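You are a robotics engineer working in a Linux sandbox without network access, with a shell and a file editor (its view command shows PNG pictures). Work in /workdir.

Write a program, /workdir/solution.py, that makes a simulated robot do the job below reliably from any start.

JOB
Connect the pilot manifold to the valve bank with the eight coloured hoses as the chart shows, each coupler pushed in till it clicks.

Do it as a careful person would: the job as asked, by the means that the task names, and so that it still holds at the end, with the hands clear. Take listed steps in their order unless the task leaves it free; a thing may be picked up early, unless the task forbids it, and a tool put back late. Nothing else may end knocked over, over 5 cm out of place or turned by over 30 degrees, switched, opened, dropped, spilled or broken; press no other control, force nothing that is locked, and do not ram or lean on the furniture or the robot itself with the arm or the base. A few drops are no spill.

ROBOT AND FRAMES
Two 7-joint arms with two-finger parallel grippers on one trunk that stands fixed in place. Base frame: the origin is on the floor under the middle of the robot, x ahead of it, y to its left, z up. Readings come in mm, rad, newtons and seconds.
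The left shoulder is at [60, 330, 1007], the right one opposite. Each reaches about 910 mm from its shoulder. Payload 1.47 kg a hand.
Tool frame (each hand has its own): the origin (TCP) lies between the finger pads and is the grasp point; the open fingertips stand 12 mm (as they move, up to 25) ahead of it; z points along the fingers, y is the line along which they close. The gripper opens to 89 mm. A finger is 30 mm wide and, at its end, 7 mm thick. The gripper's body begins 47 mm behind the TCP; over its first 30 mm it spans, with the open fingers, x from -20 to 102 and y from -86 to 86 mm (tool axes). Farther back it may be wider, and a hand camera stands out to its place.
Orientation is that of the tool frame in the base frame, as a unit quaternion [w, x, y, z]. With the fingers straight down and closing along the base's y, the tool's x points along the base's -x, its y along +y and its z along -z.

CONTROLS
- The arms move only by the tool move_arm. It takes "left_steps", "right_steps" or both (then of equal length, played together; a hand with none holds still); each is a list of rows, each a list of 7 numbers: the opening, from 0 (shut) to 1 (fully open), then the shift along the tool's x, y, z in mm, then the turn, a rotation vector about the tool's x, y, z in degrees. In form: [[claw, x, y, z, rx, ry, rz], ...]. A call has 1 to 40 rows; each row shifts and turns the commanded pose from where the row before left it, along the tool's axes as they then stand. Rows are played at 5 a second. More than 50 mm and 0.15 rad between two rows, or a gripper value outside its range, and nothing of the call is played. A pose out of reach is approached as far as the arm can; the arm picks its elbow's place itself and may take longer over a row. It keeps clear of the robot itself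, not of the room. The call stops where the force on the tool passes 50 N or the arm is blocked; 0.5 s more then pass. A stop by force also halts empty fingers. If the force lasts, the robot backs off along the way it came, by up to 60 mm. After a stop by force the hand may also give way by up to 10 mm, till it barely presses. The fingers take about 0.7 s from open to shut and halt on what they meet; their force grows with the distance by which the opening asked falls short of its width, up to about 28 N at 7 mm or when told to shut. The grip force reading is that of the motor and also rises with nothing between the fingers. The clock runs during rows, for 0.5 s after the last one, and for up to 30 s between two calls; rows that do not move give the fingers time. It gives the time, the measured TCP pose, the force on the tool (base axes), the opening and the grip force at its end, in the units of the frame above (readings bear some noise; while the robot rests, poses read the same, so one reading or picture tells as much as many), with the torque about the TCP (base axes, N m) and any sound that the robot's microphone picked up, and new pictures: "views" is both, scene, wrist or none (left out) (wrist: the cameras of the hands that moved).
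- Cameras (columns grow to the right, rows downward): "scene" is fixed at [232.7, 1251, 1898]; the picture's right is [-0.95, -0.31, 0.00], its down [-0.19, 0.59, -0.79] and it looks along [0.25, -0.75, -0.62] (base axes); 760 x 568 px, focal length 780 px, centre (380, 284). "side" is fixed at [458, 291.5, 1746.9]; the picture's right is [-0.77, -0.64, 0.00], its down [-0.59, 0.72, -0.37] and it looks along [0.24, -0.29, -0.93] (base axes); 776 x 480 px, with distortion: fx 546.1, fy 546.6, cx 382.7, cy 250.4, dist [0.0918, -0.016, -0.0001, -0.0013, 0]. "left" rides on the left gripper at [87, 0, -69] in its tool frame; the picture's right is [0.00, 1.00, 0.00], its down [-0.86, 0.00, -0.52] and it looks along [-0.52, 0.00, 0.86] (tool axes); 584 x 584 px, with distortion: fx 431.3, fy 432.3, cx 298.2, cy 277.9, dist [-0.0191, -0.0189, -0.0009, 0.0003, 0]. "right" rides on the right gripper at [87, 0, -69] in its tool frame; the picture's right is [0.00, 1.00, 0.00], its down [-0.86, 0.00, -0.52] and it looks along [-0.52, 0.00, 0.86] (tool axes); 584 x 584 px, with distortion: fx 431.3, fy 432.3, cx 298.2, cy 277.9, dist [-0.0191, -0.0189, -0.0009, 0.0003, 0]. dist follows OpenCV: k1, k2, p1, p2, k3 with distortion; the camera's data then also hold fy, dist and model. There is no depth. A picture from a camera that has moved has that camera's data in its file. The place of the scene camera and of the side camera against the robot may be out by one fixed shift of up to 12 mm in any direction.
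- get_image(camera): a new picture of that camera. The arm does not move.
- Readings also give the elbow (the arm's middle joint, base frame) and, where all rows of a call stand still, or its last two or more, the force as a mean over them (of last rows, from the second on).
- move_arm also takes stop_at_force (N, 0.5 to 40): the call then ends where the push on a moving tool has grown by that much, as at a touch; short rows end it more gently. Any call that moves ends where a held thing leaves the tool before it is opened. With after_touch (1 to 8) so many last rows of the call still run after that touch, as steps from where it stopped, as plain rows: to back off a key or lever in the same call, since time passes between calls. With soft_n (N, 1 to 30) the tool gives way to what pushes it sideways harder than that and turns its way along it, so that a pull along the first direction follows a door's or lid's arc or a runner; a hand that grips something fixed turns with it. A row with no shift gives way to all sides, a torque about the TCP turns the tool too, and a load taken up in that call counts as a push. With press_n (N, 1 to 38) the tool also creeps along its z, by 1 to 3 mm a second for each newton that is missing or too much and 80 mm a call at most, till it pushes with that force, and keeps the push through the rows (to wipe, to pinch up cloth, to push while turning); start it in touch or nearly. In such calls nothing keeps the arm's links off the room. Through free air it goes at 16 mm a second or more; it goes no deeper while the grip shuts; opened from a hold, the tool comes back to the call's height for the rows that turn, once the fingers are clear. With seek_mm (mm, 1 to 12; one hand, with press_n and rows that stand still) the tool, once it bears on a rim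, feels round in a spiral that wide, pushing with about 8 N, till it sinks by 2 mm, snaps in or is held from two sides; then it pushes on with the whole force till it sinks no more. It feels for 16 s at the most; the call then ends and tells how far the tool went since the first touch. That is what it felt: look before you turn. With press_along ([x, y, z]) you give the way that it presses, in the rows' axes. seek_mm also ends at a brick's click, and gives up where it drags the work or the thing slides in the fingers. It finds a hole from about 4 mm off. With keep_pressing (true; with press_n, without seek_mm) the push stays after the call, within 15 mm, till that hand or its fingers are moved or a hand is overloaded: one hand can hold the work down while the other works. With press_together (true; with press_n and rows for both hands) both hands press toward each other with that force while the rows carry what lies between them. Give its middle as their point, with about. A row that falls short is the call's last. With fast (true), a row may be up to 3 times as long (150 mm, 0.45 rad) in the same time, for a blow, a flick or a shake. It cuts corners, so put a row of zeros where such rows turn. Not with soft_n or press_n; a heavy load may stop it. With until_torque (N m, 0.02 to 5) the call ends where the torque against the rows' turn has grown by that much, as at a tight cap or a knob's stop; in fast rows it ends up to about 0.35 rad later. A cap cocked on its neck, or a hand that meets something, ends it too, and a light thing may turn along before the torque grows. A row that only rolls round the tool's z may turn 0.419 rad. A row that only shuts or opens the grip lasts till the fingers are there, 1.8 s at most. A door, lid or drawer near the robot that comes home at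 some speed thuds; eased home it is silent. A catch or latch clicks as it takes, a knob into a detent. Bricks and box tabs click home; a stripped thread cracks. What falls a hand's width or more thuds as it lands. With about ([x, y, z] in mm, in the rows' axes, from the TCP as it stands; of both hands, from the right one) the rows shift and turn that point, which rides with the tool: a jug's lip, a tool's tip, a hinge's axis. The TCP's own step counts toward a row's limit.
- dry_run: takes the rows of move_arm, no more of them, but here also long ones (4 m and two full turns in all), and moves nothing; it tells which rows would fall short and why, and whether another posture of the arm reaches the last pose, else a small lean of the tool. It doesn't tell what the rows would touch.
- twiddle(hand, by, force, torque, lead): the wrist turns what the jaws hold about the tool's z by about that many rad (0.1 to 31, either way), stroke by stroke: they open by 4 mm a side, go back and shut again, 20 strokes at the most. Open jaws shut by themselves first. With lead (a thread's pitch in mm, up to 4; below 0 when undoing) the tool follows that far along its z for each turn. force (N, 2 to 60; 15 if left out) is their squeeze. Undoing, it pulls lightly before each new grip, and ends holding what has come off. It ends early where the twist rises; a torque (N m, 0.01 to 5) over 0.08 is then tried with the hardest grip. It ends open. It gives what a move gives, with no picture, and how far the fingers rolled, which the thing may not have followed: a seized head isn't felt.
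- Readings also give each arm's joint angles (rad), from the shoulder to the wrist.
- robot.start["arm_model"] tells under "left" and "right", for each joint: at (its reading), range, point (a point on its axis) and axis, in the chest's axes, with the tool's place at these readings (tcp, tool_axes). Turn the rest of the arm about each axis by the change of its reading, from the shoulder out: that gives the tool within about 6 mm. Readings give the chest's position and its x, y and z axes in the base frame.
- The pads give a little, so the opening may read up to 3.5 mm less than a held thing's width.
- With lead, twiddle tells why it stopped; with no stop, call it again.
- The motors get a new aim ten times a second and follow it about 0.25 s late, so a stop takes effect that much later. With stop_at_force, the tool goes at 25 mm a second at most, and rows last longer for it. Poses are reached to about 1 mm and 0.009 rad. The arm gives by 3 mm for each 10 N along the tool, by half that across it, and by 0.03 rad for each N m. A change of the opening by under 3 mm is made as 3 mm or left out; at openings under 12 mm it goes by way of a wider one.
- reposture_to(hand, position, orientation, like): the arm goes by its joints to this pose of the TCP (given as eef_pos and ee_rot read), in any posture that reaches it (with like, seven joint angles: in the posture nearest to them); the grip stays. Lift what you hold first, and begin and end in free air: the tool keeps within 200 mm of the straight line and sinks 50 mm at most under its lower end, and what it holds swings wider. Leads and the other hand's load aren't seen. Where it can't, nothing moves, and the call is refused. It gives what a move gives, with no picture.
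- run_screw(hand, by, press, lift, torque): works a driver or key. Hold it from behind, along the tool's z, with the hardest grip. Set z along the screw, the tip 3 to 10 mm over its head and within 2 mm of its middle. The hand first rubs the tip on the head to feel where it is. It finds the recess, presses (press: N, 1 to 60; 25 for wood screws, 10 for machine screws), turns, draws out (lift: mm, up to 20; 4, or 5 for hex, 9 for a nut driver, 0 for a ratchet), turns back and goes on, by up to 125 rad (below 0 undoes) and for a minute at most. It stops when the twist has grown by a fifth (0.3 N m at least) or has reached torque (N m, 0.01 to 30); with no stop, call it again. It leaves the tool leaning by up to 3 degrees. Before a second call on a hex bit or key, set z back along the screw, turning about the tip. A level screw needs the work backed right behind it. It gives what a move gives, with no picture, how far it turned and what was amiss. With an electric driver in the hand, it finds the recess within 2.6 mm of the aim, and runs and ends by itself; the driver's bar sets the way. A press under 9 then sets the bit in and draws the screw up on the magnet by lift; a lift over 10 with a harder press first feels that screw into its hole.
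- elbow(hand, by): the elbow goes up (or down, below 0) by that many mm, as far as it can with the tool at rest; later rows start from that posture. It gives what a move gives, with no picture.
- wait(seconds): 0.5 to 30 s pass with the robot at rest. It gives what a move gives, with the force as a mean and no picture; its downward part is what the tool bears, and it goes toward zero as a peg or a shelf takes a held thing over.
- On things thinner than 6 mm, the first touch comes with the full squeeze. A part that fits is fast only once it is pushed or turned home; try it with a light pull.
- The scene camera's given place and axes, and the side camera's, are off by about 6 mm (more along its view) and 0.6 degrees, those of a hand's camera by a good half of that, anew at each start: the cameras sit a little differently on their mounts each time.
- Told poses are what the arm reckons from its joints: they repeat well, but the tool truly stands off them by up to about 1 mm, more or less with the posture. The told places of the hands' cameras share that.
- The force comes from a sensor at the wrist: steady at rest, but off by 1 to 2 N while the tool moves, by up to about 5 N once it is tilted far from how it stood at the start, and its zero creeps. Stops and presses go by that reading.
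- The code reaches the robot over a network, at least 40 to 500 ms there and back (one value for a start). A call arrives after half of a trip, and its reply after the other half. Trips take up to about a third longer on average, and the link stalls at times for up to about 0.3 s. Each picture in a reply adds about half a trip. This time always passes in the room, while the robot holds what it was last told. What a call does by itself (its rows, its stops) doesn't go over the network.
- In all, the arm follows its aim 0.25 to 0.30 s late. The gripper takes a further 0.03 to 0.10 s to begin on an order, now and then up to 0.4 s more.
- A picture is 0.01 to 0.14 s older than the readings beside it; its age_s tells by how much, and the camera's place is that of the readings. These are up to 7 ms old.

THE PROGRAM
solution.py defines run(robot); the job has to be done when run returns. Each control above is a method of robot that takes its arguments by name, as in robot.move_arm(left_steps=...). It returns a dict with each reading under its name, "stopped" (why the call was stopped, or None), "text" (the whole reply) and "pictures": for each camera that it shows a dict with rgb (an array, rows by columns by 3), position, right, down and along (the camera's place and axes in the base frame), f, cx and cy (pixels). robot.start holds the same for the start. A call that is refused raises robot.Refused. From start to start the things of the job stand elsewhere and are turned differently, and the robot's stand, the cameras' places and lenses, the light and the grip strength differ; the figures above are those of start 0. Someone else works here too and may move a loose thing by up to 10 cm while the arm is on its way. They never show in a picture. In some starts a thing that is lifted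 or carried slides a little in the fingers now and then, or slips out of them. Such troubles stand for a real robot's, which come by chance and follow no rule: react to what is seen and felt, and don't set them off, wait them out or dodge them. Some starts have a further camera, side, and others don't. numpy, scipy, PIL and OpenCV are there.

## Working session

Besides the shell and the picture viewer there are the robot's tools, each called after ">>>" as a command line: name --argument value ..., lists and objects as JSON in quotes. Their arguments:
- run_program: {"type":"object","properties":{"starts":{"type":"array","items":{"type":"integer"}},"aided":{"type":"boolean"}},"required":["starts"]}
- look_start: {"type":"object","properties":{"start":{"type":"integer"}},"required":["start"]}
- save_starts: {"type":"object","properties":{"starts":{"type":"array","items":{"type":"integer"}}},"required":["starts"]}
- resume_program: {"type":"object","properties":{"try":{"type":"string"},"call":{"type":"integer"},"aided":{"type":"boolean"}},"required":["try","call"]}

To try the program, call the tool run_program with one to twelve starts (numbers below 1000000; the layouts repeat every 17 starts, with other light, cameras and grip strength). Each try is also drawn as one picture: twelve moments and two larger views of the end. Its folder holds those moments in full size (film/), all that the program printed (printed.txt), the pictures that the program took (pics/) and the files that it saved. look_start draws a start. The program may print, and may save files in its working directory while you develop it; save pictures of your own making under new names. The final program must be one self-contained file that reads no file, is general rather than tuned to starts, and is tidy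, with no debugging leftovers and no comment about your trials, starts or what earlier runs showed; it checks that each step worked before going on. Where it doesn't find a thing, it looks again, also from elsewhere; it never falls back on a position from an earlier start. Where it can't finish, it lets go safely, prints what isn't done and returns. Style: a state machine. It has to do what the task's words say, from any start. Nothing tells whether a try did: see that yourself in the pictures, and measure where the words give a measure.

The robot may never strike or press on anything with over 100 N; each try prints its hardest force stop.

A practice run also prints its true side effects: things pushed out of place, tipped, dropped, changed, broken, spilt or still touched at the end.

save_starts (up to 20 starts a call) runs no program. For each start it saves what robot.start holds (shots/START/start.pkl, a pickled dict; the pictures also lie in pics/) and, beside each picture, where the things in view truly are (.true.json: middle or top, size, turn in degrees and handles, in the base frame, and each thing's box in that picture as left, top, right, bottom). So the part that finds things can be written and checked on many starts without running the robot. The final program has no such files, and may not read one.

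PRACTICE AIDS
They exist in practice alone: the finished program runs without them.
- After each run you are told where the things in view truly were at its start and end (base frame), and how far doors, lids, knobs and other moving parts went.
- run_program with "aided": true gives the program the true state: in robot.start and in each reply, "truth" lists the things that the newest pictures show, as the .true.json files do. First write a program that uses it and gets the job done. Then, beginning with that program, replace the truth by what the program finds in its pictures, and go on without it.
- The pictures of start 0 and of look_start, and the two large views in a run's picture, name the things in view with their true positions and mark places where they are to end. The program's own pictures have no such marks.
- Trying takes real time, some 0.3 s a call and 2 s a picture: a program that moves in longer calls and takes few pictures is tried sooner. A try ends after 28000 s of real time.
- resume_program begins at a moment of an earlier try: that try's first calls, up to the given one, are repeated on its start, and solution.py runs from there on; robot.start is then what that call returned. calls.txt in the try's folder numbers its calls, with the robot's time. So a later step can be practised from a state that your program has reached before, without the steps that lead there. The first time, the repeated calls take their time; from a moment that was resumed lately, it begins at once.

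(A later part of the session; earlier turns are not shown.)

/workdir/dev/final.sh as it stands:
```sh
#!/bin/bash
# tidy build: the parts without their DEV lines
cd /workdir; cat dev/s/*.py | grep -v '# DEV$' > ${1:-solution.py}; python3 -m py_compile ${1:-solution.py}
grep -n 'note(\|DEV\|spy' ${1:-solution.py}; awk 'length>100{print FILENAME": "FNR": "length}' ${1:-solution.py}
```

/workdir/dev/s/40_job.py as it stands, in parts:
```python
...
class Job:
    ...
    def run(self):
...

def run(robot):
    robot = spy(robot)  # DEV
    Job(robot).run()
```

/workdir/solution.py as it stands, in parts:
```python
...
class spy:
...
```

>>> run_program --starts '[1714,1716,1712,1715,1701,1703,1705,1708,1700,1728,1730,1719]'

```text
start 1714: the program ran to its end; ended at 864 s after 414 calls; force stops 0; side effects: none; picture: runs/020_start1714/film.png
truly, at the start (base frame, mm): red pilot hose middle [788.0, 91.0, 743.0]; red coupler middle [781.0, 339.0, 747.0], turned 2.0 degrees; red coupler middle [793.0, -158.0, 747.0], turned 1.0 degrees; blue pilot hose middle [610.0, -90.0, 743.0]; blue coupler middle [606.0, 158.0, 747.0], turned 1.0 degrees; blue coupler middle [617.0, -339.0, 747.0], turned 1.0 degrees; yellow pilot hose middle [882.0, -78.0, 743.0]; yellow coupler middle [896.0, 170.0, 747.0], turned -3.0 degrees; yellow coupler middle [868.0, -326.0, 747.0], turned -3.0 degrees; green pilot hose middle [543.0, -45.0, 743.0]; green coupler middle [537.0, 203.0, 747.0], turned 1.0 degrees; green coupler middle [549.0, -294.0, 747.0], turned 1.0 degrees; orange pilot hose middle [624.0, 10.0, 743.0]; orange coupler middle [616.0, 258.0, 747.0], turned 2.0 degrees; orange coupler middle [629.0, -239.0, 747.0], turned 1.0 degrees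; white pilot hose middle [824.0, -54.0, 743.0]
truly, at the end (base frame, mm): red pilot hose middle [736.0, 67.0, 927.0]; red coupler middle [724.0, 171.0, 803.0], turned 11.0 degrees; red coupler middle [727.0, -33.0, 803.0], turned -153.0 degrees; blue pilot hose middle [704.0, 25.0, 929.0]; blue coupler middle [724.0, 125.0, 803.0], turned 35.0 degrees; blue coupler middle [677.0, -79.0, 803.0], turned -140.0 degrees; yellow pilot hose middle [732.0, -24.0, 929.0]; yellow coupler middle [724.0, 79.0, 803.0], turned 41.0 degrees; yellow coupler middle [727.0, -125.0, 803.0], turned -135.0 degrees; green pilot hose middle [717.0, -68.0, 927.0]; green coupler middle [724.0, 33.0, 803.0], turned 37.0 degrees; green coupler middle [677.0, -171.0, 803.0], turned -141.0 degrees; orange pilot hose middle [684.0, 71.0, 928.0]; orange coupler middle [680.0, 171.0, 803.0], turned 13.0 degrees; orange coupler middle [677.0, -33.0, 803.0], turned -167.0 degrees; white pilot hose middle [680.0, -1.0, 922.0]
All eight hoses are connected.

start 1716: the program ran to its end; ended at 943 s after 434 calls; force stops 0; side effects: none; picture: runs/020_start1716/film.png
truly, at the start (base frame, mm): red pilot hose middle [797.0, 76.0, 743.0]; red coupler middle [788.0, 325.0, 747.0], turned 2.0 degrees; red coupler middle [805.0, -172.0, 747.0], turned 2.0 degrees; blue pilot hose middle [602.0, -24.0, 743.0]; blue coupler middle [600.0, 225.0, 747.0], turned 0.0 degrees; blue coupler middle [604.0, -272.0, 747.0], turned 0.0 degrees; yellow pilot hose middle [879.0, 54.0, 743.0]; yellow coupler middle [889.0, 302.0, 747.0], turned -2.0 degrees; yellow coupler middle [870.0, -195.0, 747.0], turned -2.0 degrees; green pilot hose middle [541.0, -47.0, 743.0];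 green coupler middle [535.0, 202.0, 747.0], turned 2.0 degrees; green coupler middle [548.0, -295.0, 747.0], turned 2.0 degrees; orange pilot hose middle [619.0, 65.0, 743.0]; orange coupler middle [613.0, 313.0, 747.0], turned 2.0 degrees; orange coupler middle [626.0, -184.0, 747.0], turned 2.0 degrees; white pilot hose middle [818.0, -76.0, 743.0]
truly, at the end (base frame, mm): red pilot hose middle [736.0, 67.0, 927.0]; red coupler middle [724.0, 171.0, 803.0], turned 15.0 degrees; red coupler middle [727.0, -33.0, 803.0], turned -158.0 degrees; blue pilot hose middle [703.0, 25.0, 929.0]; blue coupler middle [724.0, 125.0, 803.0], turned -24.0 degrees; blue coupler middle [677.0, -79.0, 803.0], turned -106.0 degrees; yellow pilot hose middle [732.0, -24.0, 929.0]; yellow coupler middle [724.0, 79.0, 803.0], turned 38.0 degrees; yellow coupler middle [727.0, -125.0, 803.0], turned -135.0 degrees; green pilot hose middle [717.0, -68.0, 927.0]; green coupler middle [724.0, 33.0, 803.0], turned 34.0 degrees; green coupler middle [677.0, -171.0, 803.0], turned -139.0 degrees; orange pilot hose middle [684.0, 68.0, 929.0]; orange coupler middle [680.0, 171.0, 803.0], turned 12.0 degrees; orange coupler middle [677.0, -33.0, 803.0], turned -166.0 degrees; white pilot hose middle [680.0, -1.0, 922.0]
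orange, bring: stopped in row 12 (right hand): the held thing left the tool; the commanded pose is now the measured one
All eight hoses are connected.

start 1712: the program ran to its end; ended at 892 s after 408 calls; force stops 0; side effects: none; picture: runs/020_start1712/film.png
truly, at the start (base frame, mm): red pilot hose middle [781.0, 54.0, 745.0]; red coupler middle [755.0, 301.0, 747.0], turned 2.0 degrees; red coupler middle [797.0, -193.0, 747.0], turned 0.0 degrees; blue pilot hose middle [610.0, -62.0, 743.0]; blue coupler middle [598.0, 187.0, 747.0], turned 3.0 degrees; blue coupler middle [622.0, -310.0, 747.0], turned 3.0 degrees; yellow pilot hose middle [843.0, 111.0, 743.0]; yellow coupler middle [818.0, 358.0, 747.0], turned 6.0 degrees; yellow coupler middle [866.0, -137.0, 747.0], turned 6.0 degrees; green pilot hose middle [545.0, -63.0, 743.0]; green coupler middle [542.0, 185.0, 747.0], turned 1.0 degrees; green coupler middle [549.0, -312.0, 747.0], turned 1.0 degrees; orange pilot hose middle [628.0, 52.0, 743.0]; orange coupler middle [632.0, 300.0, 747.0], turned -1.0 degrees; orange coupler middle [624.0, -197.0, 747.0], turned -1.0 degrees; white pilot hose middle [828.0, 21.0, 743.0]
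truly, at the end (base frame, mm): red pilot hose middle [736.0, 65.0, 927.0]; red coupler middle [724.0, 171.0, 803.0], turned 12.0 degrees; red coupler middle [727.0, -33.0, 803.0], turned -168.0 degrees; blue pilot hose middle [704.0, 26.0, 929.0]; blue coupler middle [724.0, 125.0, 803.0], turned 36.0 degrees; blue coupler middle [677.0, -79.0, 803.0], turned -140.0 degrees; yellow pilot hose middle [732.0, -26.0, 929.0]; yellow coupler middle [724.0, 79.0, 803.0], turned 16.0 degrees; yellow coupler middle [727.0, -125.0, 803.0], turned -163.0 degrees; green pilot hose middle [716.0, -69.0, 927.0]; green coupler middle [724.0, 33.0, 803.0], turned 37.0 degrees; green coupler middle [677.0, -171.0, 803.0], turned -145.0 degrees; orange pilot hose middle [685.0, 71.0, 928.0]; orange coupler middle [680.0, 171.0, 803.0], turned 11.0 degrees; orange coupler middle [677.0, -33.0, 803.0], turned -165.0 degrees; white pilot hose middle [681.0, -3.0, 922.0]
orange, lift: stopped in row 10 (left hand): the held thing left the tool; the commanded pose is now the measured one
white, drag: stopped in row 5 (left hand): the held thing left the tool; the commanded pose is now the measured one
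All eight hoses are connected.

start 1715: the program ran to its end; ended at 942 s after 402 calls; force stops 0; side effects: none; picture: runs/020_start1715/film.png
truly, at the start (base frame, mm): red pilot hose middle [775.0, 58.0, 746.0]; red coupler middle [770.0, 306.0, 747.0], turned 4.0 degrees; red coupler middle [794.0, -189.0, 747.0], turned -167.0 degrees; blue pilot hose middle [618.0, -49.0, 745.0]; blue coupler middle [595.0, 196.0, 747.0], turned 4.0 degrees; blue coupler middle [625.0, -295.0, 747.0], turned 6.0 degrees; yellow pilot hose middle [865.0, 68.0, 743.0]; yellow coupler middle [870.0, 317.0, 747.0], turned -1.0 degrees; yellow coupler middle [861.0, -180.0, 747.0], turned -1.0 degrees; green pilot hose middle [545.0, -49.0, 743.0]; green coupler middle [533.0, 200.0, 747.0], turned 3.0 degrees; green coupler middle [557.0, -297.0, 747.0], turned 3.0 degrees; orange pilot hose middle [635.0, 59.0, 745.0]; orange coupler middle [611.0, 304.0, 747.0], turned 8.0 degrees; orange coupler middle [626.0, -188.0, 747.0], turned -5.0 degrees; white pilot hose middle [827.0, -48.0, 743.0]
truly, at the end (base frame, mm): red pilot hose middle [736.0, 65.0, 927.0]; red coupler middle [724.0, 171.0, 803.0], turned 78.0 degrees; red coupler middle [727.0, -33.0, 803.0], turned 139.0 degrees; blue pilot hose middle [706.0, 26.0, 928.0]; blue coupler middle [724.0, 125.0, 803.0], turned 39.0 degrees; blue coupler middle [677.0, -79.0, 803.0], turned -145.0 degrees; yellow pilot hose middle [732.0, -24.0, 929.0]; yellow coupler middle [724.0, 79.0, 803.0], turned 39.0 degrees; yellow coupler middle [727.0, -125.0, 803.0], turned -135.0 degrees; green pilot hose middle [713.0, -73.0, 926.0]; green coupler middle [724.0, 33.0, 803.0], turned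 36.0 degrees; green coupler middle [677.0, -171.0, 803.0], turned -144.0 degrees; orange pilot hose middle [684.0, 71.0, 928.0]; orange coupler middle [680.0, 171.0, 803.0], turned 12.0 degrees; orange coupler middle [677.0, -33.0, 803.0], turned -165.0 degrees; white pilot hose middle [680.0, -1.0, 922.0]
All eight hoses are connected.

start 1701: the program ran to its end; ended at 880 s after 417 calls; force stops 0; side effects: none; picture: runs/020_start1701/film.png
truly, at the start (base frame, mm): red pilot hose middle [782.0, 29.0, 745.0]; red coupler middle [767.0, 276.0, 747.0], turned 5.0 degrees; red coupler middle [799.0, -219.0, 747.0], turned 4.0 degrees; blue pilot hose middle [613.0, -30.0, 743.0]; blue coupler middle [601.0, 218.0, 747.0], turned 3.0 degrees; blue coupler middle [625.0, -279.0, 747.0], turned 3.0 degrees; yellow pilot hose middle [884.0, -14.0, 743.0]; yellow coupler middle [871.0, 234.0, 747.0], turned 3.0 degrees; yellow coupler middle [897.0, -262.0, 747.0], turned 3.0 degrees; green pilot hose middle [541.0, -71.0, 743.0]; green coupler middle [536.0, 177.0, 747.0], turned 2.0 degrees; green coupler middle [549.0, -320.0, 747.0], turned 1.0 degrees; orange pilot hose middle [633.0, 48.0, 743.0]; orange coupler middle [636.0, 296.0, 747.0], turned -1.0 degrees; orange coupler middle [631.0, -201.0, 747.0], turned -1.0 degrees; white pilot hose middle [836.0, -48.0, 743.0]
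truly, at the end (base frame, mm): red pilot hose middle [738.0, 67.0, 927.0]; red coupler middle [724.0, 171.0, 803.0], turned 16.0 degrees; red coupler middle [727.0, -33.0, 803.0], turned -159.0 degrees; blue pilot hose middle [709.0, 25.0, 928.0]; blue coupler middle [724.0, 125.0, 803.0], turned 38.0 degrees; blue coupler middle [677.0, -79.0, 803.0], turned -143.0 degrees; yellow pilot hose middle [734.0, -27.0, 929.0]; yellow coupler middle [724.0, 79.0, 803.0], turned 14.0 degrees; yellow coupler middle [727.0, -125.0, 803.0], turned -167.0 degrees; green pilot hose middle [718.0, -69.0, 926.0]; green coupler middle [724.0, 33.0, 803.0], turned 36.0 degrees; green coupler middle [677.0, -171.0, 803.0], turned -146.0 degrees; orange pilot hose middle [688.0, 71.0, 928.0]; orange coupler middle [680.0, 171.0, 803.0], turned 15.0 degrees; orange coupler middle [677.0, -33.0, 803.0], turned -170.0 degrees; white pilot hose middle [684.0, -3.0, 922.0]
All eight hoses are connected.

start 1703: the program ran to its end; ended at 1102 s after 414 calls; force stops 0; side effects: none; picture: runs/020_start1703/film.png
truly, at the start (base frame, mm): red pilot hose middle [801.0, 41.0, 743.0]; red coupler middle [799.0, 290.0, 747.0], turned 0.0 degrees; red coupler middle [804.0, -207.0, 747.0], turned 0.0 degrees; blue pilot hose middle [609.0, -98.0, 743.0]; blue coupler middle [595.0, 150.0, 747.0], turned 3.0 degrees; blue coupler middle [624.0, -346.0, 747.0], turned 3.0 degrees; yellow pilot hose middle [852.0, 35.0, 743.0]; yellow coupler middle [840.0, 283.0, 747.0], turned 3.0 degrees; yellow coupler middle [865.0, -213.0, 747.0], turned 3.0 degrees; green pilot hose middle [543.0, -41.0, 743.0]; green coupler middle [535.0, 207.0, 747.0], turned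 2.0 degrees; green coupler middle [552.0, -289.0, 747.0], turned 2.0 degrees; orange pilot hose middle [637.0, 72.0, 743.0]; orange coupler middle [646.0, 320.0, 747.0], turned -2.0 degrees; orange coupler middle [628.0, -176.0, 747.0], turned -2.0 degrees; white pilot hose middle [832.0, -53.0, 743.0]
truly, at the end (base frame, mm): red pilot hose middle [736.0, 66.0, 927.0]; red coupler middle [724.0, 171.0, 803.0], turned 16.0 degrees; red coupler middle [727.0, -33.0, 803.0], turned -165.0 degrees; blue pilot hose middle [704.0, 25.0, 929.0]; blue coupler middle [724.0, 125.0, 803.0], turned 39.0 degrees; blue coupler middle [677.0, -79.0, 803.0], turned -145.0 degrees; yellow pilot hose middle [733.0, -27.0, 929.0]; yellow coupler middle [724.0, 79.0, 803.0], turned 13.0 degrees; yellow coupler middle [727.0, -125.0, 803.0], turned -166.0 degrees; green pilot hose middle [716.0, -68.0, 927.0]; green coupler middle [724.0, 33.0, 803.0], turned 34.0 degrees; green coupler middle [677.0, -171.0, 803.0], turned -141.0 degrees; orange pilot hose middle [684.0, 71.0, 928.0]; orange coupler middle [680.0, 171.0, 803.0], turned 12.0 degrees; orange coupler middle [677.0, -33.0, 803.0], turned -163.0 degrees; white pilot hose middle [680.0, -3.0, 922.0]
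All eight hoses are connected.

start 1705: the program ran to its end; ended at 1167 s after 445 calls; force stops 0; side effects: none; picture: runs/020_start1705/film.png
truly, at the start (base frame, mm): red pilot hose middle [779.0, 84.0, 743.0]; red coupler middle [757.0, 330.0, 747.0], turned -1.0 degrees; red coupler middle [801.0, -161.0, 747.0], turned -1.0 degrees; blue pilot hose middle [619.0, -121.0, 743.0]; blue coupler middle [636.0, 127.0, 747.0], turned -7.0 degrees; blue coupler middle [621.0, -370.0, 747.0], turned 3.0 degrees; yellow pilot hose middle [852.0, 56.0, 744.0]; yellow coupler middle [866.0, 304.0, 747.0], turned -2.0 degrees; yellow coupler middle [836.0, -190.0, 747.0], turned 3.0 degrees; green pilot hose middle [588.0, -33.0, 743.0]; green coupler middle [605.0, 214.0, 747.0], turned -11.0 degrees; green coupler middle [576.0, -282.0, 747.0], turned -4.0 degrees; orange pilot hose middle [642.0, 101.0, 743.0]; orange coupler middle [660.0, 349.0, 747.0], turned -4.0 degrees; orange coupler middle [624.0, -147.0, 747.0], turned -3.0 degrees; white pilot hose middle [852.0, -60.0, 744.0]
truly, at the end (base frame, mm): red pilot hose middle [737.0, 67.0, 927.0]; red coupler middle [724.0, 171.0, 803.0], turned 11.0 degrees; red coupler middle [727.0, -33.0, 803.0], turned -153.0 degrees; blue pilot hose middle [704.0, 26.0, 929.0]; blue coupler middle [724.0, 125.0, 803.0], turned 35.0 degrees; blue coupler middle [677.0, -79.0, 803.0], turned -140.0 degrees; yellow pilot hose middle [735.0, -31.0, 927.0]; yellow coupler middle [727.0, -125.0, 803.0], turned 27.0 degrees; yellow coupler middle [724.0, 79.0, 803.0], turned -168.0 degrees; green pilot hose middle [717.0, -70.0, 927.0]; green coupler middle [724.0, 33.0, 803.0],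 turned -18.0 degrees; green coupler middle [677.0, -171.0, 803.0], turned -111.0 degrees; orange pilot hose middle [684.0, 71.0, 929.0]; orange coupler middle [680.0, 171.0, 803.0], turned 6.0 degrees; orange coupler middle [677.0, -33.0, 803.0], turned -154.0 degrees; white pilot hose middle [678.0, 14.0, 919.0]
yellow, lift: stopped in row 6 (left hand): the held thing left the tool; the commanded pose is now the measured one
white, catch: this hose is wound round the one in hand
All eight hoses are connected.

start 1708: the program ran to its end; ended at 943 s after 399 calls; force stops 0; side effects: none; picture: runs/020_start1708/film.png
truly, at the start (base frame, mm): red pilot hose middle [794.0, 63.0, 745.0]; red coupler middle [743.0, 304.0, 747.0], turned 5.0 degrees; red coupler middle [816.0, -179.0, 747.0], turned -11.0 degrees; blue pilot hose middle [588.0, -65.0, 743.0]; blue coupler middle [594.0, 183.0, 747.0], turned -1.0 degrees; blue coupler middle [583.0, -314.0, 747.0], turned -1.0 degrees; yellow pilot hose middle [883.0, -66.0, 743.0]; yellow coupler middle [899.0, 182.0, 747.0], turned -4.0 degrees; yellow coupler middle [868.0, -314.0, 747.0], turned -4.0 degrees; green pilot hose middle [538.0, -27.0, 743.0]; green coupler middle [544.0, 221.0, 747.0], turned -1.0 degrees; green coupler middle [532.0, -276.0, 747.0], turned -1.0 degrees; orange pilot hose middle [624.0, 24.0, 743.0]; orange coupler middle [629.0, 273.0, 747.0], turned -1.0 degrees; orange coupler middle [619.0, -224.0, 747.0], turned -1.0 degrees; white pilot hose middle [771.0, -150.0, 743.0]
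truly, at the end (base frame, mm): red pilot hose middle [735.0, 67.0, 927.0]; red coupler middle [724.0, 171.0, 803.0], turned 11.0 degrees; red coupler middle [727.0, -33.0, 803.0], turned -159.0 degrees; blue pilot hose middle [703.0, 25.0, 928.0]; blue coupler middle [724.0, 125.0, 803.0], turned 44.0 degrees; blue coupler middle [677.0, -79.0, 803.0], turned -166.0 degrees; yellow pilot hose middle [732.0, -24.0, 929.0]; yellow coupler middle [724.0, 79.0, 803.0], turned 40.0 degrees; yellow coupler middle [727.0, -125.0, 803.0], turned -135.0 degrees; green pilot hose middle [716.0, -68.0, 927.0]; green coupler middle [724.0, 33.0, 803.0], turned -21.0 degrees; green coupler middle [677.0, -171.0, 803.0], turned -104.0 degrees; orange pilot hose middle [683.0, 71.0, 929.0]; orange coupler middle [680.0, 171.0, 803.0], turned 11.0 degrees; orange coupler middle [677.0, -33.0, 803.0], turned -166.0 degrees; white pilot hose middle [680.0, 0.0, 923.0]
All eight hoses are connected.

start 1700: the program ran to its end; ended at 1044 s after 461 calls; force stops 0; side effects: none; picture: runs/020_start1700/film.png
truly, at the start (base frame, mm): red pilot hose middle [794.0, 72.0, 743.0]; red coupler middle [801.0, 319.0, 747.0], turned -9.0 degrees; red coupler middle [796.0, -175.0, 747.0], turned -4.0 degrees; blue pilot hose middle [611.0, -121.0, 743.0]; blue coupler middle [601.0, 127.0, 747.0], turned 2.0 degrees; blue coupler middle [622.0, -369.0, 747.0], turned 2.0 degrees; yellow pilot hose middle [862.0, 36.0, 743.0]; yellow coupler middle [871.0, 284.0, 747.0], turned -2.0 degrees; yellow coupler middle [854.0, -212.0, 747.0], turned -2.0 degrees; green pilot hose middle [539.0, -106.0, 743.0]; green coupler middle [539.0, 142.0, 747.0],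 turned 0.0 degrees; green coupler middle [538.0, -355.0, 747.0], turned 0.0 degrees; orange pilot hose middle [630.0, 45.0, 743.0]; orange coupler middle [630.0, 293.0, 747.0], turned 0.0 degrees; orange coupler middle [630.0, -203.0, 747.0], turned 0.0 degrees; white pilot hose middle [769.0, -42.0, 745.0]
truly, at the end (base frame, mm): red pilot hose middle [736.0, 67.0, 927.0]; red coupler middle [724.0, 171.0, 803.0], turned 13.0 degrees; red coupler middle [727.0, -33.0, 803.0], turned -156.0 degrees; blue pilot hose middle [703.0, 26.0, 929.0]; blue coupler middle [724.0, 125.0, 803.0], turned 37.0 degrees; blue coupler middle [677.0, -79.0, 803.0], turned -142.0 degrees; yellow pilot hose middle [732.0, -27.0, 929.0]; yellow coupler middle [724.0, 79.0, 803.0], turned 1.0 degrees; yellow coupler middle [727.0, -125.0, 803.0], turned -162.0 degrees; green pilot hose middle [717.0, -69.0, 927.0]; green coupler middle [724.0, 33.0, 803.0], turned 34.0 degrees; green coupler middle [677.0, -171.0, 803.0], turned -140.0 degrees; orange pilot hose middle [680.0, 71.0, 929.0]; orange coupler middle [680.0, 171.0, 803.0], turned -5.0 degrees; orange coupler middle [677.0, -33.0, 803.0], turned -158.0 degrees; white pilot hose middle [657.0, 2.0, 916.0]
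white, catch: this hose is wound round the one in hand
white, bring: stopped in row 11 (left hand): the held thing left the tool; the commanded pose is now the measured one
white, bring: stopped in row 1 (left hand): the held thing left the tool; the commanded pose is now the measured one
All eight hoses are connected.

start 1728: the program ran to its end; ended at 944 s after 404 calls; force stops 0; side effects: none; picture: runs/020_start1728/film.png
truly, at the start (base frame, mm): red pilot hose middle [789.0, 40.0, 743.0]; red coupler middle [775.0, 288.0, 747.0], turned 3.0 degrees; red coupler middle [804.0, -208.0, 747.0], turned 3.0 degrees; blue pilot hose middle [611.0, -81.0, 743.0]; blue coupler middle [599.0, 164.0, 747.0], turned -7.0 degrees; blue coupler middle [633.0, -328.0, 747.0], turned 2.0 degrees; yellow pilot hose middle [836.0, 39.0, 746.0]; yellow coupler middle [829.0, 287.0, 747.0], turned -170.0 degrees; yellow coupler middle [866.0, -206.0, 747.0], turned 16.0 degrees; green pilot hose middle [547.0, -57.0, 743.0]; green coupler middle [545.0, 191.0, 747.0], turned 1.0 degrees; green coupler middle [551.0, -306.0, 747.0], turned 1.0 degrees; orange pilot hose middle [612.0, 31.0, 745.0]; orange coupler middle [630.0, 277.0, 747.0], turned 0.0 degrees; orange coupler middle [551.0, -208.0, 752.0], turned -21.0 degrees; white pilot hose middle [877.0, -26.0, 750.0]
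truly, at the end (base frame, mm): red pilot hose middle [736.0, 66.0, 927.0]; red coupler middle [724.0, 171.0, 803.0], turned 12.0 degrees; red coupler middle [727.0, -33.0, 803.0], turned -163.0 degrees; blue pilot hose middle [705.0, 25.0, 929.0]; blue coupler middle [724.0, 125.0, 803.0], turned 35.0 degrees; blue coupler middle [677.0, -79.0, 803.0], turned -141.0 degrees; yellow pilot hose middle [731.0, -26.0, 929.0]; yellow coupler middle [724.0, 79.0, 803.0], turned -46.0 degrees; yellow coupler middle [727.0, -125.0, 803.0], turned -105.0 degrees; green pilot hose middle [717.0, -68.0, 926.0]; green coupler middle [724.0, 33.0, 803.0], turned 39.0 degrees; green coupler middle [677.0, -171.0, 803.0], turned -145.0 degrees; orange pilot hose middle [682.0, 74.0, 928.0]; orange coupler middle [680.0, 171.0, 803.0], turned 40.0 degrees; orange coupler middle [677.0, -33.0, 803.0], turned -135.0 degrees; white pilot hose middle [680.0, -1.0, 923.0]
All eight hoses are connected.

start 1730: the program ran to its end; ended at 933 s after 406 calls; force stops 0; side effects: none; picture: runs/020_start1730/film.png
truly, at the start (base frame, mm): red pilot hose middle [780.0, 71.0, 745.0]; red coupler middle [723.0, 311.0, 747.0], turned 20.0 degrees; red coupler middle [793.0, -176.0, 747.0], turned -4.0 degrees; blue pilot hose middle [613.0, -76.0, 743.0]; blue coupler middle [603.0, 173.0, 747.0], turned 0.0 degrees; blue coupler middle [630.0, -323.0, 747.0], turned 5.0 degrees; yellow pilot hose middle [861.0, 87.0, 743.0]; yellow coupler middle [864.0, 335.0, 747.0], turned -1.0 degrees; yellow coupler middle [859.0, -162.0, 747.0], turned -1.0 degrees; green pilot hose middle [548.0, -53.0, 743.0]; green coupler middle [545.0, 195.0, 747.0], turned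 1.0 degrees; green coupler middle [551.0, -302.0, 747.0], turned 1.0 degrees; orange pilot hose middle [637.0, 13.0, 743.0]; orange coupler middle [644.0, 261.0, 747.0], turned -2.0 degrees; orange coupler middle [632.0, -236.0, 747.0], turned 1.0 degrees; white pilot hose middle [828.0, -26.0, 743.0]
truly, at the end (base frame, mm): red pilot hose middle [735.0, 67.0, 927.0]; red coupler middle [724.0, 171.0, 803.0], turned 15.0 degrees; red coupler middle [727.0, -33.0, 803.0], turned -163.0 degrees; blue pilot hose middle [703.0, 26.0, 929.0]; blue coupler middle [724.0, 125.0, 803.0], turned 35.0 degrees; blue coupler middle [677.0, -79.0, 803.0], turned -137.0 degrees; yellow pilot hose middle [732.0, -27.0, 929.0]; yellow coupler middle [724.0, 79.0, 803.0], turned 14.0 degrees; yellow coupler middle [727.0, -125.0, 803.0], turned -167.0 degrees; green pilot hose middle [716.0, -68.0, 927.0]; green coupler middle [724.0, 33.0, 803.0], turned 11.0 degrees; green coupler middle [677.0, -171.0, 803.0], turned -114.0 degrees; orange pilot hose middle [683.0, 71.0, 929.0]; orange coupler middle [680.0, 171.0, 803.0], turned -1.0 degrees; orange coupler middle [677.0, -33.0, 803.0], turned -162.0 degrees; white pilot hose middle [681.0, -1.0, 923.0]
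orange, drag: stopped in row 11 (left hand): the held thing left the tool; the commanded pose is now the measured one
All eight hoses are connected.

start 1719: the program ran to its end; ended at 1004 s after 416 calls; force stops 0; side effects: none; picture: runs/020_start1719/film.png
truly, at the start (base frame, mm): red pilot hose middle [792.0, 56.0, 743.0]; red coupler middle [790.0, 305.0, 747.0], turned 0.0 degrees; red coupler middle [794.0, -192.0, 747.0], turned 0.0 degrees; blue pilot hose middle [600.0, -26.0, 743.0]; blue coupler middle [601.0, 223.0, 747.0], turned 0.0 degrees; blue coupler middle [599.0, -274.0, 747.0], turned 0.0 degrees; yellow pilot hose middle [899.0, -67.0, 743.0]; yellow coupler middle [877.0, 181.0, 747.0], turned 5.0 degrees; yellow coupler middle [922.0, -314.0, 747.0], turned 5.0 degrees; green pilot hose middle [559.0, -94.0, 745.0]; green coupler middle [633.0, 139.0, 752.0], turned -30.0 degrees; green coupler middle [542.0, -340.0, 747.0], turned 0.0 degrees; orange pilot hose middle [630.0, 45.0, 743.0]; orange coupler middle [630.0, 294.0, 747.0], turned 0.0 degrees; orange coupler middle [630.0, -203.0, 747.0], turned 0.0 degrees; white pilot hose middle [836.0, -74.0, 743.0]
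truly, at the end (base frame, mm): red pilot hose middle [737.0, 66.0, 927.0]; red coupler middle [724.0, 171.0, 803.0], turned 7.0 degrees; red coupler middle [727.0, -33.0, 803.0], turned -165.0 degrees; blue pilot hose middle [704.0, 25.0, 929.0]; blue coupler middle [724.0, 125.0, 803.0], turned 40.0 degrees; blue coupler middle [677.0, -79.0, 803.0], turned -145.0 degrees; yellow pilot hose middle [732.0, -27.0, 929.0]; yellow coupler middle [724.0, 79.0, 803.0], turned 11.0 degrees; yellow coupler middle [727.0, -125.0, 803.0], turned -163.0 degrees; green pilot hose middle [716.0, -69.0, 926.0]; green coupler middle [724.0, 33.0, 803.0], turned 38.0 degrees; green coupler middle [677.0, -171.0, 803.0], turned -171.0 degrees; orange pilot hose middle [684.0, 71.0, 929.0]; orange coupler middle [680.0, 171.0, 803.0], turned 12.0 degrees; orange coupler middle [677.0, -33.0, 803.0], turned -160.0 degrees; white pilot hose middle [680.0, -3.0, 922.0]
yellow, lift: stopped in row 11 (left hand): the held thing left the tool; the commanded pose is now the measured one
All eight hoses are connected.
```

```bash
cd /workdir; python3 dev/flow.py 020s1700 020s1705 2>&1 | cut -c1-420; ls runs/020_start1700 runs/020_start1700/film; for r in runs/020_start*; do echo -n "$r snaps: "; grep -c 'HEARD.*snap' $r/log.txt | tr '\n' ' '; echo -n 'thuds: '; grep -c 'HEARD.*thud' $r/log.txt | tr '\n' ' '; echo -n 'seeks: '; grep -c sought $r/log.txt; done
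```

```text
== 0_start1700
survey#1
[red#19] drag [red#33] lift q0.55 l(-4,23,p0) r(-7,19,p2)
[yellow#70] drag [yellow#85] lift q0.58 l(-5,26,p-0) r(-6,21,p2)
[green#124] lift q0.5 l(-6,20,p1) r(-6,23,p0)
[purple#167] lift q0.48 l(-5,23,p1) r(-5,18,p3)
[blue#210] lift q0.55 l(-6,22,p2) r(-7,23,p0)
[teal#253] drag [teal#267] lift q0.52 !#281:is_hose_is_wound_round_the_one_in_hand start_over#282 put_down#284 [white#287] lift put_down#296 THUD [teal#299] lift q-0.75 steady#314 q0.54 l(-5,19,p1) r(-6,23,p1) seekr(0,-5,1)
[orange#347] lift q0.6 l(-5,25,p-1) r(-6,19,p1)
[white#390] lift q0.59 !#413:the_held_thing_left_the_tool !#414:the_held_thing_left_the_tool r(-7,23,p-2) turn_up#420 hand_back#426 q0.58 l(-8,20,p4) r(-7,23,p1)
inspect#455 report#462
== 0_start1705
survey#1
[red#19] lift q0.61 l(-3,22,p-1) r(-5,19,p1)
[yellow#62] drag [yellow#77] lift !#82:the_held_thing_left_the_tool start_over#83 [yellow#86] lift q0.67 !#100:is_hose_is_wound_round_the_one_in_hand start_over#101 put_down#103 [white#106] drag [white#118] lift put_down#124 [yellow#127] lift q0.61 l(-5,22,p-1) r(-5,20,p2)
[green#168] lift q0.41 l(-7,19,p1) r(-6,27,p-5)
[purple#212] lift q0.5 l(-4,22,p-1) r(-5,17,p3)
[blue#255] lift q0.55 l(-6,20,p0) r(-7,24,p0)
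[teal#298] drag [teal#312] lift q0.53 l(-4,22,p-0) r(-5,20,p3)
[orange#352] lift q0.62 l(-4,22,p0) r(-4,19,p0)
[white#395] lift q0.6 l(-5,25,p-0) r(-5,20,p0)
inspect#439 report#446
runs/020_start1700:
cal.pkl
calls.txt
film
film.png
log.txt
pics
printed.txt
replies.jsonl
solution.py

runs/020_start1700/film:
00_0s.png
01_35s.png
02_69s.png
03_116s.png
04_164s.png
05_235s.png
06_365s.png
07_506s.png
08_664s.png
09_781s.png
10_914s.png
11_1044s.png
runs/020_start1700 snaps: 16 thuds: 1 seeks: 1
runs/020_start1701 snaps: 16 thuds: 0 seeks: 0
runs/020_start1703 snaps: 16 thuds: 0 seeks: 0
runs/020_start1705 snaps: 16 thuds: 0 seeks: 0
runs/020_start1708 snaps: 16 thuds: 0 seeks: 0
runs/020_start1712 snaps: 16 thuds: 1 seeks: 0
runs/020_start1714 snaps: 16 thuds: 0 seeks: 0
runs/020_start1715 snaps: 16 thuds: 0 seeks: 0
runs/020_start1716 snaps: 16 thuds: 0 seeks: 1
runs/020_start1719 snaps: 16 thuds: 1 seeks: 0
runs/020_start1728 snaps: 16 thuds: 0 seeks: 0
runs/020_start1730 snaps: 16 thuds: 0 seeks: 0
```

View /workdir/runs/020_start1700/film.png

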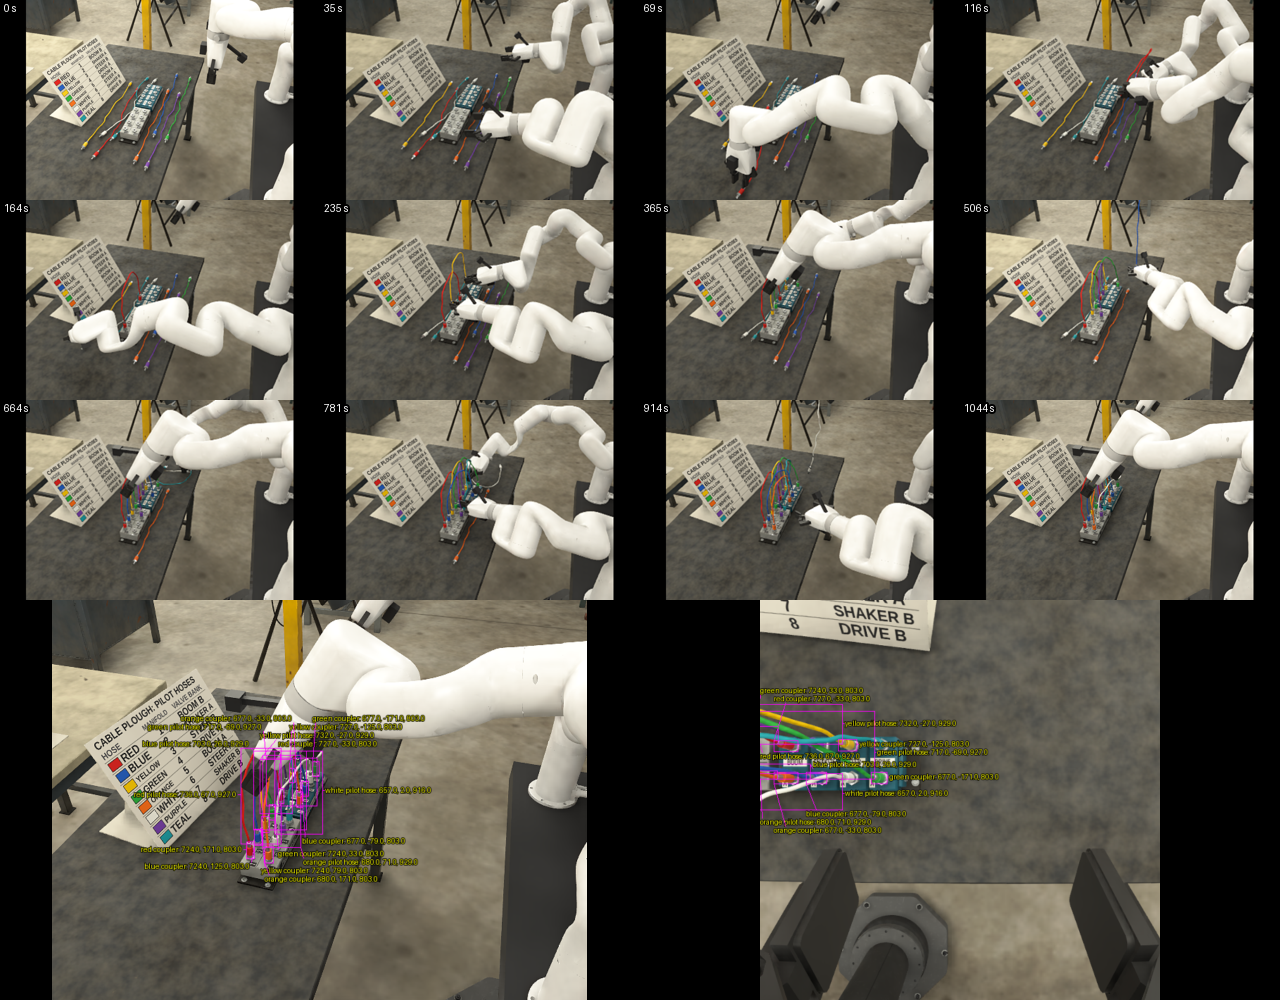

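```bash
cd /workdir; ls runs/020_start1700/pics | tail -6; python3 - <<'E'
import glob, cv2, numpy as np
rows=[]
for s in (1700,1705):
    ims=[]
    for h in ('left','right'):
        f=sorted(glob.glob(f'/workdir/runs/020_start{s}/pics/*_{h}.png'))[-1]; im=cv2.imread(f)
        im=im[120:370,300:584] if h=='left' else im[120:370,0:284]
        ims.append(cv2.resize(im,None,fx=2.2,fy=2.2,interpolation=cv2.INTER_CUBIC))
    rows.append(np.hstack(ims))
cv2.imwrite('/tmp/m.png',np.vstack(rows))
E
```

```text
496_right.json
496_right.png
518_left.json
518_left.png
518_right.json
518_right.png
```

View /tmp/m.png

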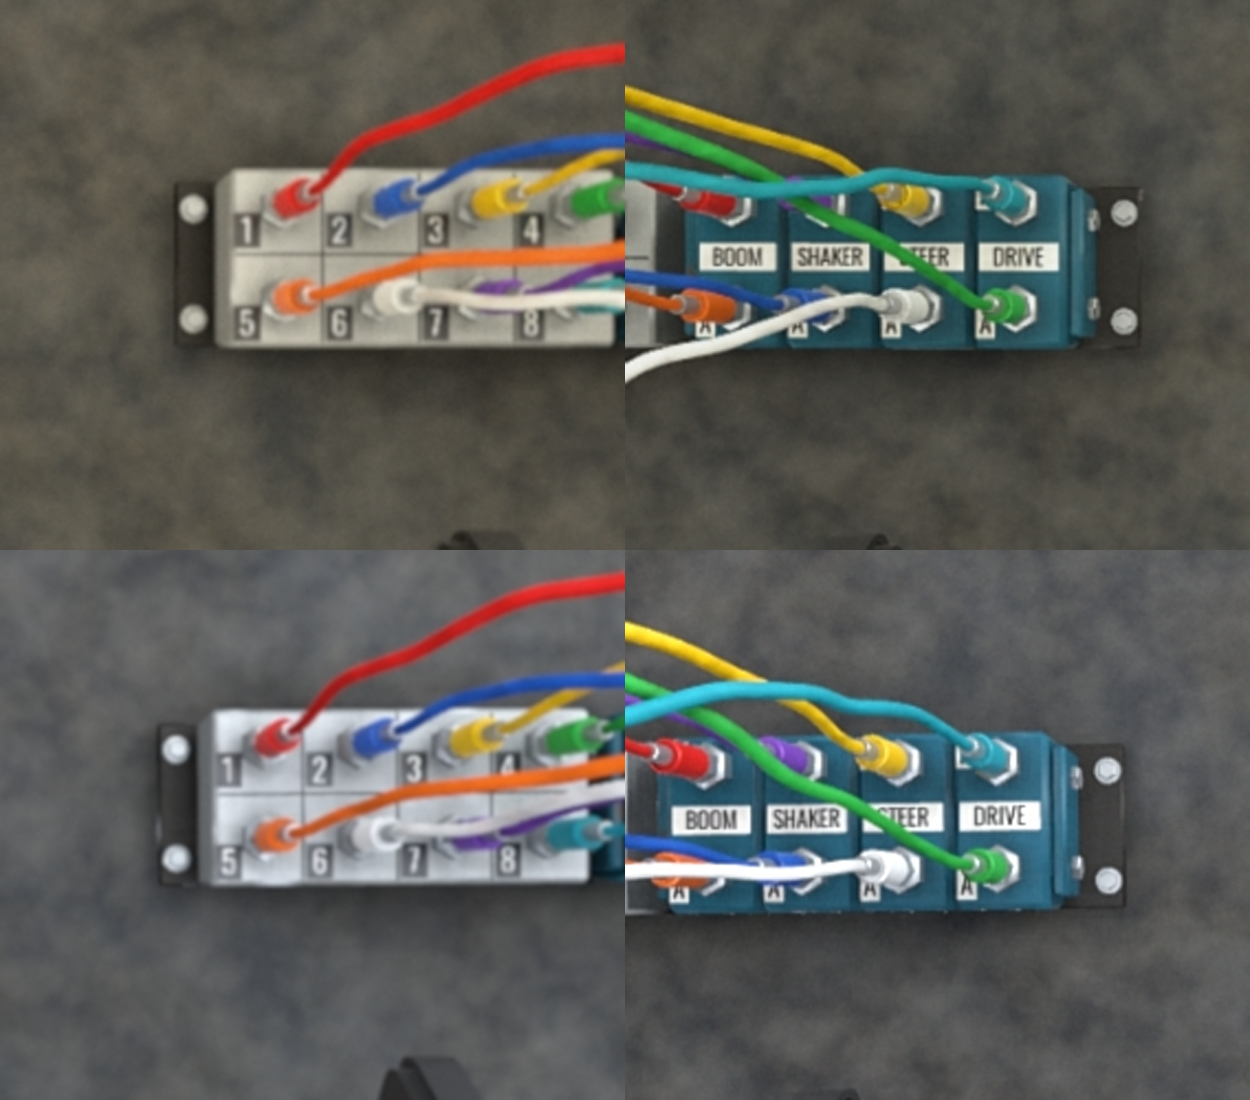

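```bash
cd /workdir; cp solution.py /tmp/dev020.py; python3 - <<'E'
p='/workdir/dev/s/40_job.py'; s=open(p).read()
s=s.replace('''def run(robot):
    robot = spy(robot)  # DEV
''','''def run(robot):
    """Does the whole job."""
    robot = spy(robot)  # DEV
''')
open(p,'w').write(s.rstrip('\n')+'\n')
E
dev/final.sh; python3 - <<'E'
import ast,re
src=open('/workdir/solution.py').read(); t=ast.parse(src); L=src.split('\n')
names={n.id for n in ast.walk(t) if isinstance(n,ast.Name) and isinstance(n.ctx,ast.Load)}|{n.attr for n in ast.walk(t) if isinstance(n,ast.Attribute)}
for n in ast.walk(t):
    if isinstance(n,(ast.FunctionDef,ast.ClassDef)) and n.name not in names and not n.name.startswith('__') and f"'{n.name}'" not in src: print('unused def',n.name)
    if isinstance(n,(ast.Import,ast.ImportFrom)):
        for a in n.names:
            if (a.asname or a.name) not in names: print('unused import',a.name)
for n in t.body:
    if isinstance(n,ast.Assign):
        for x in ast.walk(n.targets[0]):
            if isinstance(x,ast.Name) and x.id not in names: print('unused const',x.id)
for i,l in enumerate(L):
    if l.startswith('# ---') and (L[i-1] or L[i-2] or not L[i-3]): print('blank lines before',i+1)
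    if l!=l.rstrip(): print('trailing',i+1)
print([ (i+1,l.strip()) for i,l in enumerate(L) if re.search(r'open\(|print\(|truth|pickle|start ?\d',l)])
E
tail -22 solution.py; wc -l solution.py
```

```text
blank lines before 321
[(769, "print(f'{self.colour}, {state.__name__}: {trouble}')"), (1276, "print(f'Not done: the {colour} hose from port {first} to {second}.')"), (1278, "print('All eight hoses are connected.')")]

    def inspect(self):
        """Takes the hands away from the block and looks for ports that are still open."""
        for picture in self.look_down(*LOOKOUTS[0]).values():
            for mouth in port_mouths(picture, self.block.middle, (60, 220)):
                self.plugged = [colour for colour in self.plugged if all(
                    np.linalg.norm(self.block.place(PORTS[port]) - mouth) > 2.5
                    for port in CHART[colour])]
        return self.report

    def report(self):
        for colour, (first, second) in CHART.items():
            if colour not in self.plugged:
                print(f'Not done: the {colour} hose from port {first} to {second}.')
        if len(self.plugged) == len(CHART):
            print('All eight hoses are connected.')
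        return None


def run(robot):
    """Does the whole job."""
    Job(robot).run()
1284 solution.py
```

```bash
cd /workdir; python3 - <<'E'
import glob
fs=sorted(glob.glob('/workdir/dev/s/*.py'))
for f in fs:
    s=open(f).read().strip('\n')+'\n'
    open(f,'w').write(s+('\n\n' if f!=fs[-1] else ''))
E
dev/final.sh; sed -n 316,325p solution.py; wc -l solution.py; cp solution.py /workdir/dev/final_v1.py
```

```text
    def reposture(self, hand, pose, angles):
        x, y, z, w = Rotation.from_matrix(pose.axes).as_quat().tolist()
        self.call('reposture_to', hand=hand, position=pose.at.tolist(), orientation=[w, x, y, z],
                  like=angles.tolist())


# ------------------------------------------------------------------------------------ vision

class Picture:
    """A hand camera's picture, corrected for its mount, in units of the table's colour."""
1285 solution.py
```

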